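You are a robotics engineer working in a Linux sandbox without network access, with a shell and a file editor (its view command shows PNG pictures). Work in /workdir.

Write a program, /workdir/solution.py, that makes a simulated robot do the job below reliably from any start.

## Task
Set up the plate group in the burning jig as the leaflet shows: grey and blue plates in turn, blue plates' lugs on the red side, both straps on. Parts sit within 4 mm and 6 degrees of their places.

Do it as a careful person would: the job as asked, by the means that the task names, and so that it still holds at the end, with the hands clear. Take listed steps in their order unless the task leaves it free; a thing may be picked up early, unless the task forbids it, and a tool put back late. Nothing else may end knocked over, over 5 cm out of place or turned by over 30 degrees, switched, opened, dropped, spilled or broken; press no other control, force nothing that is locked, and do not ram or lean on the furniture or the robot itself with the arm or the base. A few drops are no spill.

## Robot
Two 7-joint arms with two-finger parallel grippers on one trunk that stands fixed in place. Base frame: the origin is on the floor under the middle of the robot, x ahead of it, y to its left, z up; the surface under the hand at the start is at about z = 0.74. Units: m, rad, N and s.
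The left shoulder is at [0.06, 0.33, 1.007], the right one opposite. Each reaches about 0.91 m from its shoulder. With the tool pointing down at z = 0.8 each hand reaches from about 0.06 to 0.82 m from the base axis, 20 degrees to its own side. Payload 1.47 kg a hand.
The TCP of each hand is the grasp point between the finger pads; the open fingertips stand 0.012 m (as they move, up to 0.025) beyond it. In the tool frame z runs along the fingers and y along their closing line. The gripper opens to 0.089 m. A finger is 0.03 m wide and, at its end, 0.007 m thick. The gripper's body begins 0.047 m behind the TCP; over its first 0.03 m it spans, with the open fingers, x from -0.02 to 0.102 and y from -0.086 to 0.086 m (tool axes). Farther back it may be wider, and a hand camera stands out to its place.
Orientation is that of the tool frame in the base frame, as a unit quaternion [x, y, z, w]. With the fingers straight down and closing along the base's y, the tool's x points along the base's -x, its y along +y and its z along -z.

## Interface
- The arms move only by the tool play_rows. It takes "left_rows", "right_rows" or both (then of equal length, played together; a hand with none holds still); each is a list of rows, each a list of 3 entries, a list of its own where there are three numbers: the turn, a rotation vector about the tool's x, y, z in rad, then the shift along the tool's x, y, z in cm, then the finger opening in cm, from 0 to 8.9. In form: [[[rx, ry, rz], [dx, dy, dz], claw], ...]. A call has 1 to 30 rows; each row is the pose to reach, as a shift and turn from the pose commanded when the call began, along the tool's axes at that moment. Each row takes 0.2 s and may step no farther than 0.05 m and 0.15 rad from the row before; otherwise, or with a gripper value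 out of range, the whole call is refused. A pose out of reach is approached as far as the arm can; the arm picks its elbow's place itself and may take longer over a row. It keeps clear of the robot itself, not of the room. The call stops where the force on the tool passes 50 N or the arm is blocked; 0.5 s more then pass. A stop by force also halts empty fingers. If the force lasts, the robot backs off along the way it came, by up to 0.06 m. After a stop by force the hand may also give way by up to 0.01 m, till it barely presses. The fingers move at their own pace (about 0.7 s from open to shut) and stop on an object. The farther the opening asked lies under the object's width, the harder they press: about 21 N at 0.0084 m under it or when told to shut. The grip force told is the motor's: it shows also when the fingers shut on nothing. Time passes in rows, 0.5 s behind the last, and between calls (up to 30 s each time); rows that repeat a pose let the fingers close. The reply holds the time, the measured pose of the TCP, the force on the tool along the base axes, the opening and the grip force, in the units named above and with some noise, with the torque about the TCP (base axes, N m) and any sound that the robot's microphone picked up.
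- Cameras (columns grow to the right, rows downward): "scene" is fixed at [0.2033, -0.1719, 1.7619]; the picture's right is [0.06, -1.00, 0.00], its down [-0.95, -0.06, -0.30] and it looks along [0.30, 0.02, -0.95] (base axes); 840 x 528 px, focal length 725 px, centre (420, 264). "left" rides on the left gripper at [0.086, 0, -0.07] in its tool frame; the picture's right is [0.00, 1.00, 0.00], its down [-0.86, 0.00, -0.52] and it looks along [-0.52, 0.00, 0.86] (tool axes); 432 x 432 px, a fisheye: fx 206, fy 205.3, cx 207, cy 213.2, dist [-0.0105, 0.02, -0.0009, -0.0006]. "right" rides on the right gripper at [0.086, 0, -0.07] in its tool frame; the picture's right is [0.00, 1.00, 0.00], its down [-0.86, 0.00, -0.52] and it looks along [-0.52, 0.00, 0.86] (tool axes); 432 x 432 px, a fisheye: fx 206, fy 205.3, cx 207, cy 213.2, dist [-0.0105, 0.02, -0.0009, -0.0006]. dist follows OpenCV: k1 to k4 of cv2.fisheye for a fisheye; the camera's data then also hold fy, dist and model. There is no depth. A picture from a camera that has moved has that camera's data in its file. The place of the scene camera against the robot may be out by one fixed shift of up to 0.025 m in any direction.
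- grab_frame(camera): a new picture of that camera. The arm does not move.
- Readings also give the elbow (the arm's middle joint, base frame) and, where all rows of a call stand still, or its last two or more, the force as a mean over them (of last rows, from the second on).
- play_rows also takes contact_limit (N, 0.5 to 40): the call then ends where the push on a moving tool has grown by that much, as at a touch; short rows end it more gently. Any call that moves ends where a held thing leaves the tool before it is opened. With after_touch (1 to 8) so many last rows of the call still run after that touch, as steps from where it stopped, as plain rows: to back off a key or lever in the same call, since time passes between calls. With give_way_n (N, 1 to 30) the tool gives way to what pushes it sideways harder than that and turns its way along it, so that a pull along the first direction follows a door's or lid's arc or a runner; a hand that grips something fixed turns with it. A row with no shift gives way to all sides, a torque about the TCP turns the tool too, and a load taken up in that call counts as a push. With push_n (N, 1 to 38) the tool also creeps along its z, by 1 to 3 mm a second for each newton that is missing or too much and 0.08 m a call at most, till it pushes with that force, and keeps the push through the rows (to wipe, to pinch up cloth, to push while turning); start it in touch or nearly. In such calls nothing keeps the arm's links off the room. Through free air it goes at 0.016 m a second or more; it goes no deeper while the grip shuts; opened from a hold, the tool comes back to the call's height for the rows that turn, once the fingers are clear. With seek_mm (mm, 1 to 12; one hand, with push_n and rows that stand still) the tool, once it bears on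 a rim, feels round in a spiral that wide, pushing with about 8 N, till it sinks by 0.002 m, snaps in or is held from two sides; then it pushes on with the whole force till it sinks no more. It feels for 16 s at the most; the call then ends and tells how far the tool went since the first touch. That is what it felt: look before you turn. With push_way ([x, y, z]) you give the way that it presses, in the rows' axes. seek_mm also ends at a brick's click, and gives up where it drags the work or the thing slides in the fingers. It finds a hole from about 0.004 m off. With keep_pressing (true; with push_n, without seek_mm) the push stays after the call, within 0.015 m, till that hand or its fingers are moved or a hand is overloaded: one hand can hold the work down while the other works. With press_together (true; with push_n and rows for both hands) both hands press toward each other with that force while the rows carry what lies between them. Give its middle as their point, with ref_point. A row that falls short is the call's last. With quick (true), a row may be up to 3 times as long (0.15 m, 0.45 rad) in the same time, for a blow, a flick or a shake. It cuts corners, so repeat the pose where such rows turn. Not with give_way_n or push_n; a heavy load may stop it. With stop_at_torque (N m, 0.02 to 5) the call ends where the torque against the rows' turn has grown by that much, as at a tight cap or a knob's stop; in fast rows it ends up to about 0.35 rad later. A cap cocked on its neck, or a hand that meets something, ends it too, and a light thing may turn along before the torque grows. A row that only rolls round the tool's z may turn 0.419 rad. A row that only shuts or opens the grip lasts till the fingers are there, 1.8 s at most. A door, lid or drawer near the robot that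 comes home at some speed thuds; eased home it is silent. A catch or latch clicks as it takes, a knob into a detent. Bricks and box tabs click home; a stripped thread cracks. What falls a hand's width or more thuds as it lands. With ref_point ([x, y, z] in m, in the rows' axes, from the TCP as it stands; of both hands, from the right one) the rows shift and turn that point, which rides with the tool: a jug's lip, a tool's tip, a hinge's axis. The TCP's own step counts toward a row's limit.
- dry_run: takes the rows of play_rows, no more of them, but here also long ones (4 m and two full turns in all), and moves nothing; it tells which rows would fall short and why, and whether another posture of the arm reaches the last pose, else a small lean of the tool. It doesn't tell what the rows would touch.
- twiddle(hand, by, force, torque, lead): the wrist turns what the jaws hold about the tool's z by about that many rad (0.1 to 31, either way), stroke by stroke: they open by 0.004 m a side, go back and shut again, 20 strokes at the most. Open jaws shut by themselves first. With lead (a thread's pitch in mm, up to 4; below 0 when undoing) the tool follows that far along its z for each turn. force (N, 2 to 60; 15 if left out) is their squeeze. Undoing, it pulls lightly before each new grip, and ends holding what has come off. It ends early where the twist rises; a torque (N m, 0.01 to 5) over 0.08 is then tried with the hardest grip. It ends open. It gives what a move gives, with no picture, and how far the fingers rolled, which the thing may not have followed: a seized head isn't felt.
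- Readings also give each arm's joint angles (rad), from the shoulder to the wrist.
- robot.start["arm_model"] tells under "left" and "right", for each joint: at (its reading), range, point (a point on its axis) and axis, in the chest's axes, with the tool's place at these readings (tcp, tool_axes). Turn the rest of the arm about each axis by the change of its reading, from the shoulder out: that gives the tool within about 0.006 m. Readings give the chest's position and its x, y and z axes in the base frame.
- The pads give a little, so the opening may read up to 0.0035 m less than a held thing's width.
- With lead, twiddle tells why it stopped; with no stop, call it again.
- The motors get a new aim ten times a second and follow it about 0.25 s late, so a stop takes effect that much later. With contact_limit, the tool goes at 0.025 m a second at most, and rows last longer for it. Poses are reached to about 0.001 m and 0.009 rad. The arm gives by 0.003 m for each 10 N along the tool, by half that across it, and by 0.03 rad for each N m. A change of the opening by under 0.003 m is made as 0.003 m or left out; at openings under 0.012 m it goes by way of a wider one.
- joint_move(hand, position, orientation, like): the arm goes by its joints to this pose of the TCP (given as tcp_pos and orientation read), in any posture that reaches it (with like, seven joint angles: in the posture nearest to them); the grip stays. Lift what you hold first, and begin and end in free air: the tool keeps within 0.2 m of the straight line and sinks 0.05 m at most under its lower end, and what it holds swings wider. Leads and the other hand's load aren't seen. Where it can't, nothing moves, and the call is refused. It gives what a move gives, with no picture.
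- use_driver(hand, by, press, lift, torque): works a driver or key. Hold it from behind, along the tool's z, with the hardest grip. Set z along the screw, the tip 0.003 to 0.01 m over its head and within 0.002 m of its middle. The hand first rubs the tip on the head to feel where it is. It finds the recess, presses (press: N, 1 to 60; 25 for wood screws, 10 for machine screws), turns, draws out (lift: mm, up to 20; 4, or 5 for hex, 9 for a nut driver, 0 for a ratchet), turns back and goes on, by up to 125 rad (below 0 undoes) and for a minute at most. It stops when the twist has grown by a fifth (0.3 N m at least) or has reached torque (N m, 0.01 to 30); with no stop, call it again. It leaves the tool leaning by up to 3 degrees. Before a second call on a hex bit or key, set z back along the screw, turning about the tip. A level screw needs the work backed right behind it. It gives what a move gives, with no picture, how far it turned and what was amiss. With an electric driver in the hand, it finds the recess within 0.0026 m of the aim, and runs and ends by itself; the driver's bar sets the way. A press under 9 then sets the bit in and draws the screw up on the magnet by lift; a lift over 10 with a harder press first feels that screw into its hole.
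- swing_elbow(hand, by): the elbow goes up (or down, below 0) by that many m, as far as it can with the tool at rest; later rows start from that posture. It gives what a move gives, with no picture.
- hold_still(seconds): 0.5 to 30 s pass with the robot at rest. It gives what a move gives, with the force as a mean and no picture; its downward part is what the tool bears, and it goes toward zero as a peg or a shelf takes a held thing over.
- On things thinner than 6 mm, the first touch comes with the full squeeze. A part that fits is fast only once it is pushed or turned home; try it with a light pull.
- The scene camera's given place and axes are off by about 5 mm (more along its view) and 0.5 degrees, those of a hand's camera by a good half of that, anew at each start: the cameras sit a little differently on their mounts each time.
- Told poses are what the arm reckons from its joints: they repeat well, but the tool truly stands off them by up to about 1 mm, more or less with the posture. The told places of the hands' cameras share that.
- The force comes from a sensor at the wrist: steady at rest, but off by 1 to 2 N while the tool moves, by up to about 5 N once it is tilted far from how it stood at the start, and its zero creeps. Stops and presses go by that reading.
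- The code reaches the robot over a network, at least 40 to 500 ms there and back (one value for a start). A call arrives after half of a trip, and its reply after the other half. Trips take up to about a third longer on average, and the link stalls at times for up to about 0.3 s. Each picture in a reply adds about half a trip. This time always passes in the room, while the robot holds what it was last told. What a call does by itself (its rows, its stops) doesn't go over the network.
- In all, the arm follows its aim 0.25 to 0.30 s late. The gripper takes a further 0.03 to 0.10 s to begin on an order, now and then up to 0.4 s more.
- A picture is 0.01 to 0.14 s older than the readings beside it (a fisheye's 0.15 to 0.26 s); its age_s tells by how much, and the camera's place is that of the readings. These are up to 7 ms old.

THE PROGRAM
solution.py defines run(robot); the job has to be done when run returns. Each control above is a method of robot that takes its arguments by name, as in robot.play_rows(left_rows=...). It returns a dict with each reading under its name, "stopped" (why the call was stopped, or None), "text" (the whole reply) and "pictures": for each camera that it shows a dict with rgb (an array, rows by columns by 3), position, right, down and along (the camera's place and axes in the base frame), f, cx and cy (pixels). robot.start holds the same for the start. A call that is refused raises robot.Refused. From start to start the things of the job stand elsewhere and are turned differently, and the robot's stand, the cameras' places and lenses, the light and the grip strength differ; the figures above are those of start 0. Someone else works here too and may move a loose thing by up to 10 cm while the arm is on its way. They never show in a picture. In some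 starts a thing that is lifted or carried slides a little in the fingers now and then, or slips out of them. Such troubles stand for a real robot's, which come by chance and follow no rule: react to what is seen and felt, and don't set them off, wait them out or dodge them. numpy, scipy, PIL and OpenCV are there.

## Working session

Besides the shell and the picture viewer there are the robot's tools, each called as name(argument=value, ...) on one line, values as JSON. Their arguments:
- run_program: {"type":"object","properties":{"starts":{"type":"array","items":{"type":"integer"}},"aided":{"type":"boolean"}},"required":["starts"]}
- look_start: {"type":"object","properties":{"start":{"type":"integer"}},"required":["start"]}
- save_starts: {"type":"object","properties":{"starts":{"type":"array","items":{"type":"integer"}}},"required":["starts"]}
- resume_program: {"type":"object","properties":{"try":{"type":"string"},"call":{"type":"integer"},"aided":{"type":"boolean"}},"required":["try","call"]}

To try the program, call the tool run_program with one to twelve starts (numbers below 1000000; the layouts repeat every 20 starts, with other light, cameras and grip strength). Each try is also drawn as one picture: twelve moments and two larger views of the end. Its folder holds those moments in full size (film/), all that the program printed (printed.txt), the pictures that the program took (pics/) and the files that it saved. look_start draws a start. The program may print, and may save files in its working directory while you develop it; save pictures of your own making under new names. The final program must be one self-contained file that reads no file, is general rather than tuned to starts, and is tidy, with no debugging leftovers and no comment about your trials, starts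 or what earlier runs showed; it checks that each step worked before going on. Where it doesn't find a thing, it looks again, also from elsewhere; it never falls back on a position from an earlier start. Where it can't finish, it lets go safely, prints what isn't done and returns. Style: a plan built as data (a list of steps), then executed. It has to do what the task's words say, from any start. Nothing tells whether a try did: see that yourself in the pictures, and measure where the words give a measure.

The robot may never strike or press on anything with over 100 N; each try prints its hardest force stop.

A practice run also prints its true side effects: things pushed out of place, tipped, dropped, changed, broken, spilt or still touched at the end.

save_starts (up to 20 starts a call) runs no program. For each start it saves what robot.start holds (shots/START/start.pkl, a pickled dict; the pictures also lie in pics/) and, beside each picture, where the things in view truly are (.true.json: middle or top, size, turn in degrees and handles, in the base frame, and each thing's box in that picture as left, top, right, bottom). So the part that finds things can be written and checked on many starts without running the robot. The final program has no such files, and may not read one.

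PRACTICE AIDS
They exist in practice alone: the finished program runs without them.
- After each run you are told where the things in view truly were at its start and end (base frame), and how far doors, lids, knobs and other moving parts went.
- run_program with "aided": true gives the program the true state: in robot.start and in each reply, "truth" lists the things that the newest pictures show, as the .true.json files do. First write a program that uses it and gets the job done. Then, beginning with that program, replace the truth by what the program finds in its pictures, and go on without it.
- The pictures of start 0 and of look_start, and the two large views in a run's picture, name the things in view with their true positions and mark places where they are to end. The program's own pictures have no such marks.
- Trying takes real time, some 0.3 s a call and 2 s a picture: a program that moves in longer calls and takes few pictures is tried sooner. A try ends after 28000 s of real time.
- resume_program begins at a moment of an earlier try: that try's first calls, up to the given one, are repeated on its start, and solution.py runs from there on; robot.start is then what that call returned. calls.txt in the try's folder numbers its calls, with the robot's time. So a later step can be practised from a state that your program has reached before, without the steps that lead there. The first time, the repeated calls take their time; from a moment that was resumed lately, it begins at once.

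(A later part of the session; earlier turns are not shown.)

```bash
cd /workdir && wc -l src/*.py && cat src/40_arm.py
```

```text
  157 src/10_geometry.py
  175 src/20_shapes.py
  309 src/30_vision.py
  280 src/40_arm.py
  188 src/50_parts.py
  609 src/60_job.py
 1718 total
# ---------------------------------------------------------------- moving

OPEN = 0.089
UPPER_ARM, FOREARM, WRIST_BACK = 0.298, 0.351, 0.247
ELBOW_BULK = 0.055  # the radius of the elbow's housing, and half the distance between its two ends
ELBOW_ROOM = 0.05
LEAST_STRETCH, MOST_STRETCH = 0.17, 0.635  # from the shoulder to the forearm's end
MOST_ROLL = 2.62
ROWS_PER_CALL = 30


def tool_pose(position, yaw, lean=(0, 0, 0)):
    """Fingers down with the camera standing off toward yaw, then leant by a rotation vector."""
    return twist(np.r_[position, lean]) @ turn(Z, yaw) @ turn(X, np.pi)


def yaw_and_lean(pose):
    lean = unit(np.cross(-Z, pose[:3, 2])) * lean_of(pose)
    return heading(Rotation.from_rotvec(-lean).apply(pose[:3, 0])), lean


class Chain:
    """An arm's joints. Like the robot, it follows a path by the least turn of them."""

    def __init__(self, start, side):
        model, chest = start["arm_model"][side], np.array(start["chest axes"])
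        self.angles, self.axes = np.array(model["at"]), model["axis"] @ chest
        self.points = [*model["point"], model["tcp"]] @ chest + start["chest position"]

    def joints(self, angles):
        """A point on each joint's axis and the TCP; the axes."""
        points, axes = self.points.copy(), self.axes.copy()
        rotations = Rotation.from_rotvec(self.axes * (angles - self.angles)[:, None]).as_matrix()
        for joint in reversed(range(7)):
            points[joint:] = (points[joint:] - self.points[joint]) @ rotations[joint].T + self.points[joint]
            axes[joint:] = axes[joint:] @ rotations[joint].T
        return points, axes

    def elbows(self, angles, poses):
        """For each of the poses, beginning with that of the angles, the two ends and the back of the elbow."""
        for before, after in zip([poses[0], *poses], poses):
            step = np.r_[(after - before)[:3, 3], untwist(after @ inv(before))[3:]]
            change = np.zeros(7)
            for _ in range(2):
                points, axes = self.joints(angles + change / 2)
                change = np.linalg.pinv(np.c_[np.cross(axes, points[7] - points[:7]), axes].T, 0.01) @ step
            angles = angles + change
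            points, axes = self.joints(angles)
            yield points[[3, 3, 2]] + ELBOW_BULK * np.array([axes[3], -axes[3], -axes[2]])


class Arm:
    """One arm with its gripper and camera. It moves clear of the fence and the other known bodies."""

    def __init__(self, robot, side, bodies, fence):
        self.robot, self.side, self.bodies, self.fence = robot, side, bodies, fence
        self.sign = 1 if side == "left" else -1
        self.chain = Chain(robot.start, side)
        self.shoulder = self.chain.points[1]
        self._read(robot.start)
        self.opening, self.shut_to = self.gap, None
        self.told_mount = self.mount = inv(self.pose) @ camera_pose(robot.start["pictures"][side])
        self.load, self.in_hand = None, None

    def _read(self, reply):
        rotation = Rotation.from_quat(reply[self.side + "_orientation"])
        self.pose = twist(np.r_[reply[self.side + "_tcp_pos"], rotation.as_rotvec()])
        self.gap = reply[self.side + "_finger_gap"]
        self.force = np.array(reply[self.side + "_contact_force"])  #DEV
        self.elbow = reply[self.side + "_elbow"] - self.shoulder
        self.angles = np.array(reply[self.side + "_joint angles"])
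        self.roll = self.sign * self.angles[6]

    def _call(self, control, **arguments):
        try:
            return control(**arguments)
        except self.robot.Refused as refusal:
            raise Trouble(f"the robot refused a move of the {self.side} arm ({refusal})") from refusal

    def obstacles(self, *ignored):
        return [body for body in self.bodies if body.pose is not None and body not in (self.load, *ignored)]

    def bearing(self, points):
        return heading(points - self.shoulder)

    def _wrist(self, poses):
        return poses[..., :3, 3] - WRIST_BACK * poses[..., :3, 2]

    def _from_fence(self, points):
        return (self.fence.pose[:3, 3] - points) @ self.fence.pose[:3, 0]

    def _stretch(self, poses):
        """The way from the shoulder to the forearm's end, and its direction across the fingers."""
        arm, along = self._wrist(poses) - self.shoulder, poses[..., :3, 2]
        outward = unit(arm - along * (arm * along).sum(-1, keepdims=True))
        return arm - 0.076 * outward, outward

    def _raised_elbow(self, poses):
        """How far the raised elbow would stand ahead of the shoulder, and how far from the fence."""
        arm = self._stretch(poses)[0]
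        length, ahead = norm(arm, axis=-1), unit(arm * (X + Y))
        bend = np.arccos(np.clip((UPPER_ARM ** 2 + length ** 2 - FOREARM ** 2) / (2 * UPPER_ARM * length), -1, 1))
        forward = UPPER_ARM * np.cos(np.arcsin(arm[..., 2] / length) + bend)
        elbow = self.shoulder + (forward[..., None] - 0.02) * ahead + 0.105 * self.sign * np.cross(Z, ahead)
        return forward, self._from_fence(elbow) - ELBOW_BULK

    def reaches(self, poses):
        """Whether the wrist is within the arm's length, the elbow off the fence and the last joint in range."""
        (arm, outward), (forward, gap) = self._stretch(poses), self._raised_elbow(poses)
        length = norm(arm, axis=-1)
        return ((LEAST_STRETCH < length) & (length < MOST_STRETCH) & (np.abs(heading(arm)) < 75 * DEG)
                & (forward > -0.2) & (gap > ELBOW_ROOM) & ((poses[..., :3, 0] * outward).sum(-1) > np.cos(MOST_ROLL)))

    def raise_elbow(self):
        with suppress(self.robot.Refused):
            self._read(self.robot.swing_elbow(hand=self.side, by=0.3))

    def keep_elbow_up(self):
        """The elbow creeps sideways from move to move."""
        if abs(self.elbow @ unit(np.cross(Z, self._wrist(self.pose) - self.shoulder))) > 0.1:
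            self.raise_elbow()

    def _rows_off_fence(self, poses, room):
        """How many of the poses the arm can run through before its elbow has less than that room."""
        gaps = self._from_fence(np.array(list(self.chain.elbows(self.angles, [self.pose, *poses])))).min(1) - ELBOW_BULK
        _GAP[0] = min(_GAP[0], (round(gaps[0], 3), _N[0]))  #DEV
        self.foreseen = gaps.copy()  #DEV
        gaps -= 0.25 * np.abs(gaps - gaps[0])  # the farther the elbow swings, the less sure the forecast
        return np.argmax(np.r_[gaps[1:] < min(room, gaps[0] - 2 * MM), True])

    def room(self, poses, opening=None, ignored=()):
        """For each pose, the distance of the hand and its load from the table and the bodies."""
        boxes, others = hand_boxes(self.gap if opening is None else opening), self.obstacles(*ignored)
        gaps = [lowest(poses, boxes), clearance(poses, boxes, others)]
        if self.load and self.load not in ignored:
            carried, boxes = poses @ self.in_hand, self.load.shape.boxes
            gaps += [lowest(carried, boxes), clearance(carried, boxes, others)]
        return np.min(gaps, 0)

    def path(self, waypoints, step):
        """Poses a row apart through the waypoints, turning the way that the last joint allows."""
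        def state(pose, roll):
            yaw, lean = yaw_and_lean(pose)
            middle = self.bearing(self._wrist(pose)) + roll
            return np.r_[pose[:3, 3], middle + wrap(yaw - middle), lean]

        states = [state(self.pose, self.roll)]
        for waypoint in waypoints:
            first, last = states[-1], state(waypoint, 0)
            count = max(norm((last - first)[:3]) / step, (abs(last[3] - first[3]) + norm((last - first)[4:])) / 0.14)
            states += list(np.linspace(first, last, int(count) + 2)[1:])
        return np.array([tool_pose(values[:3], values[3], values[4:]) for values in states[1:]])

    def _rows(self, poses):
        rows, rotation = [], np.zeros(3)
        claw = self.opening if self.shut_to is None else self.shut_to
        for pose in poses:
            travel, short = np.split(untwist(inv(self.pose) @ pose), 2)
            rotation = min(short, short - 2 * np.pi * unit(short), key=lambda vector: norm(vector - rotation))
            rows.append([rotation.tolist(), (100 * travel).tolist(), min(100 * claw, 8.9)])
        return rows

    def can_follow(self, poses):
        rows = self._rows(poses[::-1][::len(poses) // ROWS_PER_CALL + 1][::-1])
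        return "fall short" not in self._call(self.robot.dry_run, **{self.side + "_rows": rows})["text"]

    def play(self, poses, **options):
        """Run through the poses, with halts to raise the elbow where need be; False where the robot stopped short."""
        while len(poses):
            part = poses[:ROWS_PER_CALL]
            if self._rows_off_fence(part, ELBOW_ROOM) < len(part):
                self.raise_elbow()
                part = part[:self._rows_off_fence(part, 0.7 * ELBOW_ROOM)]
                print("   elbow halt", len(part), len(poses))  #DEV
            if not len(part):
                return False
            poses = poses[len(part):]
            reply = self._call(self.robot.play_rows, **{self.side + "_rows": self._rows(part)}, **options)
            self._read(reply)
            told = self.foreseen.copy(); self._rows_off_fence([], 0)  #DEV
            if abs(told[len(part)] - self.foreseen[0]) > 0.015 and self.foreseen[0] < 0.1: print("   gap forecast", told[[0, len(part)]] * 1e3, self.foreseen * 1e3, len(part), self.angles)  #DEV
            if self.load:
                load = self.load
                load.pose = self.pose @ self.in_hand
                if self.gap < 1.5 * MM or "left the tool" in (reply["stopped"] or ""):
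                    self.load = None
                    raise Trouble(f"the {load.name} slipped out of the fingers")
            if reply["stopped"] or norm(self.pose[:3, 3] - part[-1][:3, 3]) > 8 * MM:
                return False
        return True

    def move(self, *waypoints, step=0.035):
        """Go straight through the waypoints and come to rest."""
        if not self.play(self.path([*waypoints, waypoints[-1]], step)):
            raise Trouble(f"the {self.side} hand was stopped on its way")

    def feel(self, *waypoints, limit, step=4 * MM):
        """Go slowly through the waypoints; True where a touch of that many newtons ended it."""
        return not self.play(self.path(waypoints, step), contact_limit=limit)

    def squeeze(self, to=0.0):
        self.shut_to = to
        self.play(self.pose[None])

    def release(self, back=0.045):
        self.load = None
        self.squeeze(None)
        self.play(self.path([self.pose @ shift(z=-back)], 0.015))

    def _routes(self, goal):
        """Simple routes to the goal as lists of waypoints, the lowest first."""
        for rise in np.arange(0, 0.3, 0.03):
            first, last = (placed(end, z=max(self.pose[2, 3], goal[2, 3]) + rise) for end in (self.pose, goal))
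            ramp, back = shift(*0.3 * (last - first)[:3, 3]), shift(x=-0.1)
            for way in ([first, last], [ramp @ first, last], [first, inv(ramp) @ last],
                        [first, back @ first, back @ last, last], [back @ first, back @ last],
                        [first, placed(first, *last[:3, 3]), last], [first, placed(last, *first[:3, 3]), last]):
                yield [*way, goal]

    def route(self, goal, via):
        """The first route to the goal on which hand, load and arm keep clear of everything, or None."""
        ends = np.array([self.pose, goal])
        opening = self.gap if self.load else max(self.gap, self.opening)
        margin = min(15 * MM, self.room(ends, opening).min() - MM)
        elbow_margin = min(ELBOW_ROOM, self._raised_elbow(ends)[1].min()) - 3 * MM
        stretches = [LEAST_STRETCH, UPPER_ARM + FOREARM, *norm(self._stretch(ends)[0], axis=1)]

        def is_clear(route):
            poses = self.path(route, 0.04)
            stretch = norm(self._stretch(poses)[0], axis=1)
            if stretch.min() < min(stretches) - 5 * MM or stretch.max() > max(stretches) + 5 * MM:
                return False
            if self.room(self.path(route, 0.01), opening).min() < margin:
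                return False
            return (self._raised_elbow(poses)[1].min() >= elbow_margin
                    or self._rows_off_fence(poses, ELBOW_ROOM) == len(poses))

        clear = itertools.islice(filter(is_clear, [[*via, goal], *self._routes(goal)]), 6)
        return next((route for route in clear if self.can_follow(self.path(route, 0.05))), None)

    def try_go(self, goal, via=()):
        self.keep_elbow_up()
        route = self.route(goal, via)
        if route:
            self.move(*route)
        return bool(route)

    def go(self, goal, via=()):
        if not self.try_go(goal, via):
            raise Trouble(f"the {self.side} hand has no clear way")

    def look(self):
        picture = self.robot.grab_frame(camera=self.side)["pictures"][self.side]
        tool = placed(camera_pose(picture) @ inv(self.told_mount), *self.pose[:3, 3])
        return View(picture, tool, self.mount, self.gap)

    def viewpoints(self, point, distance, roll, leans):
        """Reachable, clear poses with the camera aimed at the point, the most upright first."""
        bearing = self.bearing(point)
        aim = self.mount[:3, :3] @ unit(np.array([0, -0.1, 1]))
        outward = np.array([np.sin(bearing), -np.cos(bearing), 0])
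        poses = np.array([tool_pose(point, bearing + roll * DEG, outward * lean * DEG)
                          @ shift(*(-self.mount[:3, 3] - aim * (distance + more)))
                          for more in (0, 0.04, 0.08, 0.14) for lean in leans])
        return poses[self.reaches(poses) & (self.room(poses, OPEN) > 0.025)]

    def look_round(self, point, distance, rolls, leans=(0, 12, -12, 24, -24, 36, -36, 48)):
        """Pictures of the point with the wrist at each of the rolls (degrees) that can be had."""
        def arrives(pose):
            try:
                return self.try_go(pose)
            except Trouble:
                return False

        self.opening = OPEN
        if abs(rolls[-1] * DEG - self.roll) < abs(rolls[0] * DEG - self.roll):
            rolls = rolls[::-1]
        return [self.look() for roll in rolls if any(map(arrives, self.viewpoints(point, distance, roll, leans)[:3]))]
```

```bash
cd /workdir && wc runs/039_start113/log.txt && ls runs/039_start113 && grep -n -i "blocked" runs/039_start113/log.txt | cut -c1-260 | head -30
```

```text
  83 1100 7111 runs/039_start113/log.txt
log.txt
pics
printed.txt
solution.py
31:[234|118|v33]    STOP stopped in row 9 (right hand): the arm was blocked (forearm on something outside); the commanded pose is now the measure
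33:[236|121|v33]    STOP stopped in row 4 (right hand): the arm was blocked (forearm on something outside); the commanded pose is now the measure
35:[239|124|v33]    STOP stopped in row 2 (right hand): the arm was blocked (forearm on something outside); the commanded pose is now the measure
37:[243|127|v33]    STOP stopped in row 2 (right hand): the arm was blocked (forearm on something outside); the commanded pose is now the measure
39:[245|130|v33]    STOP stopped in row 2 (right hand): the arm was blocked; the commanded pose is now the measured one
41:[248|133|v33]    STOP stopped in row 2 (right hand): the arm was blocked (forearm on something outside); the commanded pose is now the measure
45:[254|142|v33]    STOP stopped in row 2 (right hand): the arm was blocked (forearm on something outside); the commanded pose is now the measure
50:[263|154|v33]    STOP stopped in row 2 (right hand): the arm was blocked (forearm on something outside); the commanded pose is now the measure
52:[266|157|v33]    STOP stopped in row 2 (right hand): the arm was blocked (forearm on something outside); the commanded pose is now the measure
54:[269|160|v33]    STOP stopped in row 3 (right hand): the arm was blocked (forearm on something outside); the commanded pose is now the measure
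56:[271|163|v33]    STOP stopped in row 3 (right hand): the arm was blocked; the commanded pose is now the measured one
58:[274|166|v33]    STOP stopped in row 4 (right hand): the arm was blocked; the commanded pose is now the measured one
```

```bash
cd /workdir && cut -c1-220 runs/039_start113/log.txt; cat runs/039_start113/printed.txt | tail -5 | cut -c1-200
```

```text
[0|0|v0] STEP clear the view
[6|4|v0] STEP find the jig
[6|4|v0]    fit jig None False 0 
[14|8|v1]    fit jig [527.9, -158.5, 739.5, 0.0, 0.0, 0.1] [0.93 0.62] 1 
[14|8|v1] STEP find the leaflet
[14|8|v1]    fit leaflet [657.4, -224.4, 739.6, 0.0, -54.0, -7.2] [0.55 0.8 ] 1 
[14|8|v1] STEP measure the jig
[38|26|v7]    jig [527.8, -160.4, 739.8, 0.0, 0.0, 0.0] [ 0.95  0.32  1.18 -0.73  2.14  0.62] [0.92 0.65] 6
[38|26|v7] STEP find the blue plates
[38|26|v7]    fit blue plate rack [502.9, -351.2, 740.0, 0.0, 0.0, 0.2] [0.8  0.76] 1 
[50|35|v10]    fit blue plate rack [503.2, -350.3, 740.0, 0.0, 0.0, 0.1] [0.81 0.68] 3 
[50|35|v10] STEP find the grey plates
[50|35|v10]    fit grey plate rack [891.1, -495.0, 739.5, 0.0, 0.0, -37.4] [0.46 0.58] 4 
[77|44|v13]    fit grey plate rack [601.6, 13.1, 739.8, 0.0, 0.0, 1.1] [0.66 0.97] 3 
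[93|53|v16]    fit grey plate rack [591.5, 13.8, 739.8, 0.0, 0.0, 1.5] [0.2  0.19] 3 
[93|53|v16] STEP calibrate the left hand's camera
[127|64|v19]    jig [527.9, -160.5, 740.0, 0.0, 0.0, 0.0] [-1.05 -0.91 -3.67 -7.45 -0.74 -1.24] [0.92 0.97] 3
[127|64|v19] STEP find the red strap
[127|64|v19]    fit red strap [485.6, -542.6, 740.4, 0.0, 0.0, 35.0] [0.87 0.7 ] 10 
[127|64|v19] STEP find the black strap
[127|64|v19]    fit black strap None False 10 
[166|77|v22]    fit black strap [828.0, -38.8, 740.2, 0.0, 0.0, 171.9] [0.64 0.3 ] 3 
[166|77|v22]    fit black strap None False 0 
[178|86|v25]    fit black strap None False 3 
[192|95|v28]    fit black strap [745.6, 115.2, 739.7, 0.0, 0.0, 65.6] [0.45 0.3 ] 3 
[209|105|v31]    fit black strap [474.2, -74.4, 739.6, 0.0, 0.0, -0.9] [0.58 0.76] 3 
[215|107|v31]    elbow halt 15 32
[220|109|v31]    elbow halt 17 17
[224|110|v31]    gap forecast [94.21 62.56] [29.01] 17 [-2.68  0.69  2.37  2.45 -0.8   0.96 -0.49]
[229|114|v32]    gap forecast [ 86.15 125.15] [45.55] 11 [-2.74  0.58  2.21  2.26 -0.68  0.91  0.5 ]
[234|118|v33]    STOP stopped in row 9 (right hand): the arm was blocked (forearm on something outside); the commanded pose is now the measure
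[234|118|v33]    gap forecast [77.99 94.06] [25.63] 11 [-2.94  0.74  2.25  2.41 -0.75  0.93  1.36]
[236|121|v33]    STOP stopped in row 4 (right hand): the arm was blocked (forearm on something outside); the commanded pose is now the measure
[236|121|v33]    gap forecast [49.64 70.99] [23.57] 6 [-3.06  0.84  2.3   2.54 -0.83  0.86  1.48]
[239|124|v33]    STOP stopped in row 2 (right hand): the arm was blocked (forearm on something outside); the commanded pose is now the measure
[239|124|v33]    fit black strap [670.0, -400.0, 739.9, 0.0, 0.0, 57.9] [0.48 0.  ] 2 
[243|127|v33]    STOP stopped in row 2 (right hand): the arm was blocked (forearm on something outside); the commanded pose is now the measure
[243|127|v33]    gap forecast [ 22.76 234.39] [22.64] 14 [-3.06  0.85  2.31  2.53 -0.84  0.91  1.52]
[245|130|v33]    STOP stopped in row 2 (right hand): the arm was blocked; the commanded pose is now the measured one
[245|130|v33]    gap forecast [ 22.58 152.71] [21.64] 14 [-3.06  0.85  2.32  2.54 -0.86  0.93  1.55]
[248|133|v33]    STOP stopped in row 2 (right hand): the arm was blocked (forearm on something outside); the commanded pose is now the measure
[248|133|v33]    gap forecast [ 21.92 309.32] [21.73] 15 [-3.05  0.85  2.33  2.54 -0.86  0.94  1.57]
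[250|136|v33]    elbow halt 0 19
[252|139|v33]    elbow halt 0 19
[254|142|v33]    STOP stopped in row 2 (right hand): the arm was blocked (forearm on something outside); the commanded pose is now the measure
[254|142|v33]    gap forecast [ 21.73 362.88] [20.78] 20 [-3.04  0.85  2.33  2.54 -0.87  0.95  1.57]
[256|145|v33]    elbow halt 0 33
[258|148|v33]    elbow halt 0 33
[261|151|v33]    elbow halt 0 34
[263|154|v33]    STOP stopped in row 2 (right hand): the arm was blocked (forearm on something outside); the commanded pose is now the measure
[263|154|v33]    gap forecast [ 20.98 338.63] [20.87] 16 [-3.03  0.84  2.33  2.54 -0.88  0.96  1.6 ]
[266|157|v33]    STOP stopped in row 2 (right hand): the arm was blocked (forearm on something outside); the commanded pose is now the measure
[266|157|v33]    gap forecast [ 20.87 278.01] [28.22] 15 [-3.06  0.81  2.35  2.55 -0.85  0.94  1.59]
[269|160|v33]    STOP stopped in row 3 (right hand): the arm was blocked (forearm on something outside); the commanded pose is now the measure
[269|160|v33]    gap forecast [ 27.95 222.34] [30.21] 14 [-3.05  0.8   2.38  2.57 -0.83  0.93  1.62]
[271|163|v33]    STOP stopped in row 3 (right hand): the arm was blocked; the commanded pose is now the measured one
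[271|163|v33]    gap forecast [ 29.94 380.15] [17.55] 19 [-2.94  0.81  2.36  2.56 -0.86  0.98  1.62]
[274|166|v33]    STOP stopped in row 4 (right hand): the arm was blocked; the commanded pose is now the measured one
[274|166|v33]    gap forecast [ 41.22 322.23] [14.08] 18 [-2.76  0.78  2.35  2.54 -0.85  1.02  1.54]
[284|173|v35]    fit leaflet [654.7, -229.5, 739.6, -0.0, -54.0, -7.2] [0.45 0.8 ] 2 
[284|173|v35]    seek black strap [581.6, -133.2, 855.0, -96.2, -85.7, 96.5] [0.75 0.59] 2  0.0
[301|182|v38]    fit leaflet [660.3, -201.6, 739.6, 0.0, -54.0, -7.2] [0.57 0.8 ] 3 
[301|182|v38]    examine black strap [604.3, -150.9, 772.0, 76.4, 12.0, -92.6] [0.58 0.56] 3  0.0
[320|192|v41]    fit leaflet [659.2, -213.9, 739.6, 0.0, -54.0, -7.2] [0.59 0.8 ] 3 
[320|192|v41]    seek black strap [505.0, 8.3, 847.6, -89.1, -3.0, -179.9] [0.71 0.79] 3  0.0
[339|201|v44]    fit leaflet [662.0, -208.7, 739.6, -0.0, -54.0, -7.0] [0.67 0.8 ] 3 
[339|201|v44]    examine black strap [508.5, 42.5, 781.7, -88.8, 1.0, 179.6] [0.65 0.88] 3  0.02
[359|211|v47]    fit leaflet [663.7, -198.0, 739.6, 0.0, -54.0, -7.2] [0.69 0.8 ] 3 
[359|211|v47]    seek black strap [486.4, -46.5, 755.7, -90.2, 1.6, -0.2] [0.67 0.75] 3  0.0
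[384|225|v50]    fit leaflet [668.6, -190.3, 739.6, -0.0, -54.0, -8.6] [0.6 0.8] 3 
[384|225|v50]    examine black strap [453.9, 27.4, 786.3, 156.7, -83.5, -66.1] [0.55 0.64] 3  0.0
[392|227|v50]    gap forecast [247.45 108.5 ] [88.08] 9 [-2.33  0.51  2.43  2.48 -0.36  1.1   2.1 ]
[401|235|v53]    fit leaflet [660.8, -215.4, 739.6, 0.0, -54.0, -7.3] [0.69 0.8 ] 3 
[401|235|v53]    seek black strap [476.3, -390.4, 796.7, -13.9, -84.0, -75.8] [0.7  0.95] 3  0.0
[413|238|v53]    gap forecast [128.63  99.1 ] [74.6] 7 [-2.7   0.5   2.43  2.81 -0.74  0.38 -1.41]
[423|244|v55]    gap forecast [180.08 120.58] [79.63] 18 [-2.71  0.49  2.47  2.81 -0.74  0.38  2.46]
[423|245|v56]    fit leaflet [659.3, -212.7, 739.6, 0.0, -54.0, -6.8] [0.53 0.8 ] 3 
[423|245|v56]    examine black strap [478.0, -396.4, 793.9, -3.4, -89.0, -85.9] [0.41 0.62] 3  0.0
[440|254|v59]    fit leaflet [659.2, -227.5, 739.6, -0.0, -54.0, -7.5] [0.61 0.8 ] 3 
[440|254|v59]    seek black strap [519.6, -58.5, 793.6, 11.4, -27.4, -106.7] [0.71 0.67] 3  0.01
[460|263|v62]    fit leaflet [661.0, -214.2, 739.6, -0.0, -54.0, -7.2] [0.64 0.8 ] 3 
[460|263|v62]    examine black strap [496.1, -24.8, 751.2, 84.6, 1.1, 0.1] [0.63 0.61] 3  0.0
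[479|273|v65]    fit leaflet [657.9, -226.7, 739.6, -0.0, -54.0, -6.9] [0.49 0.8 ] 3 
```

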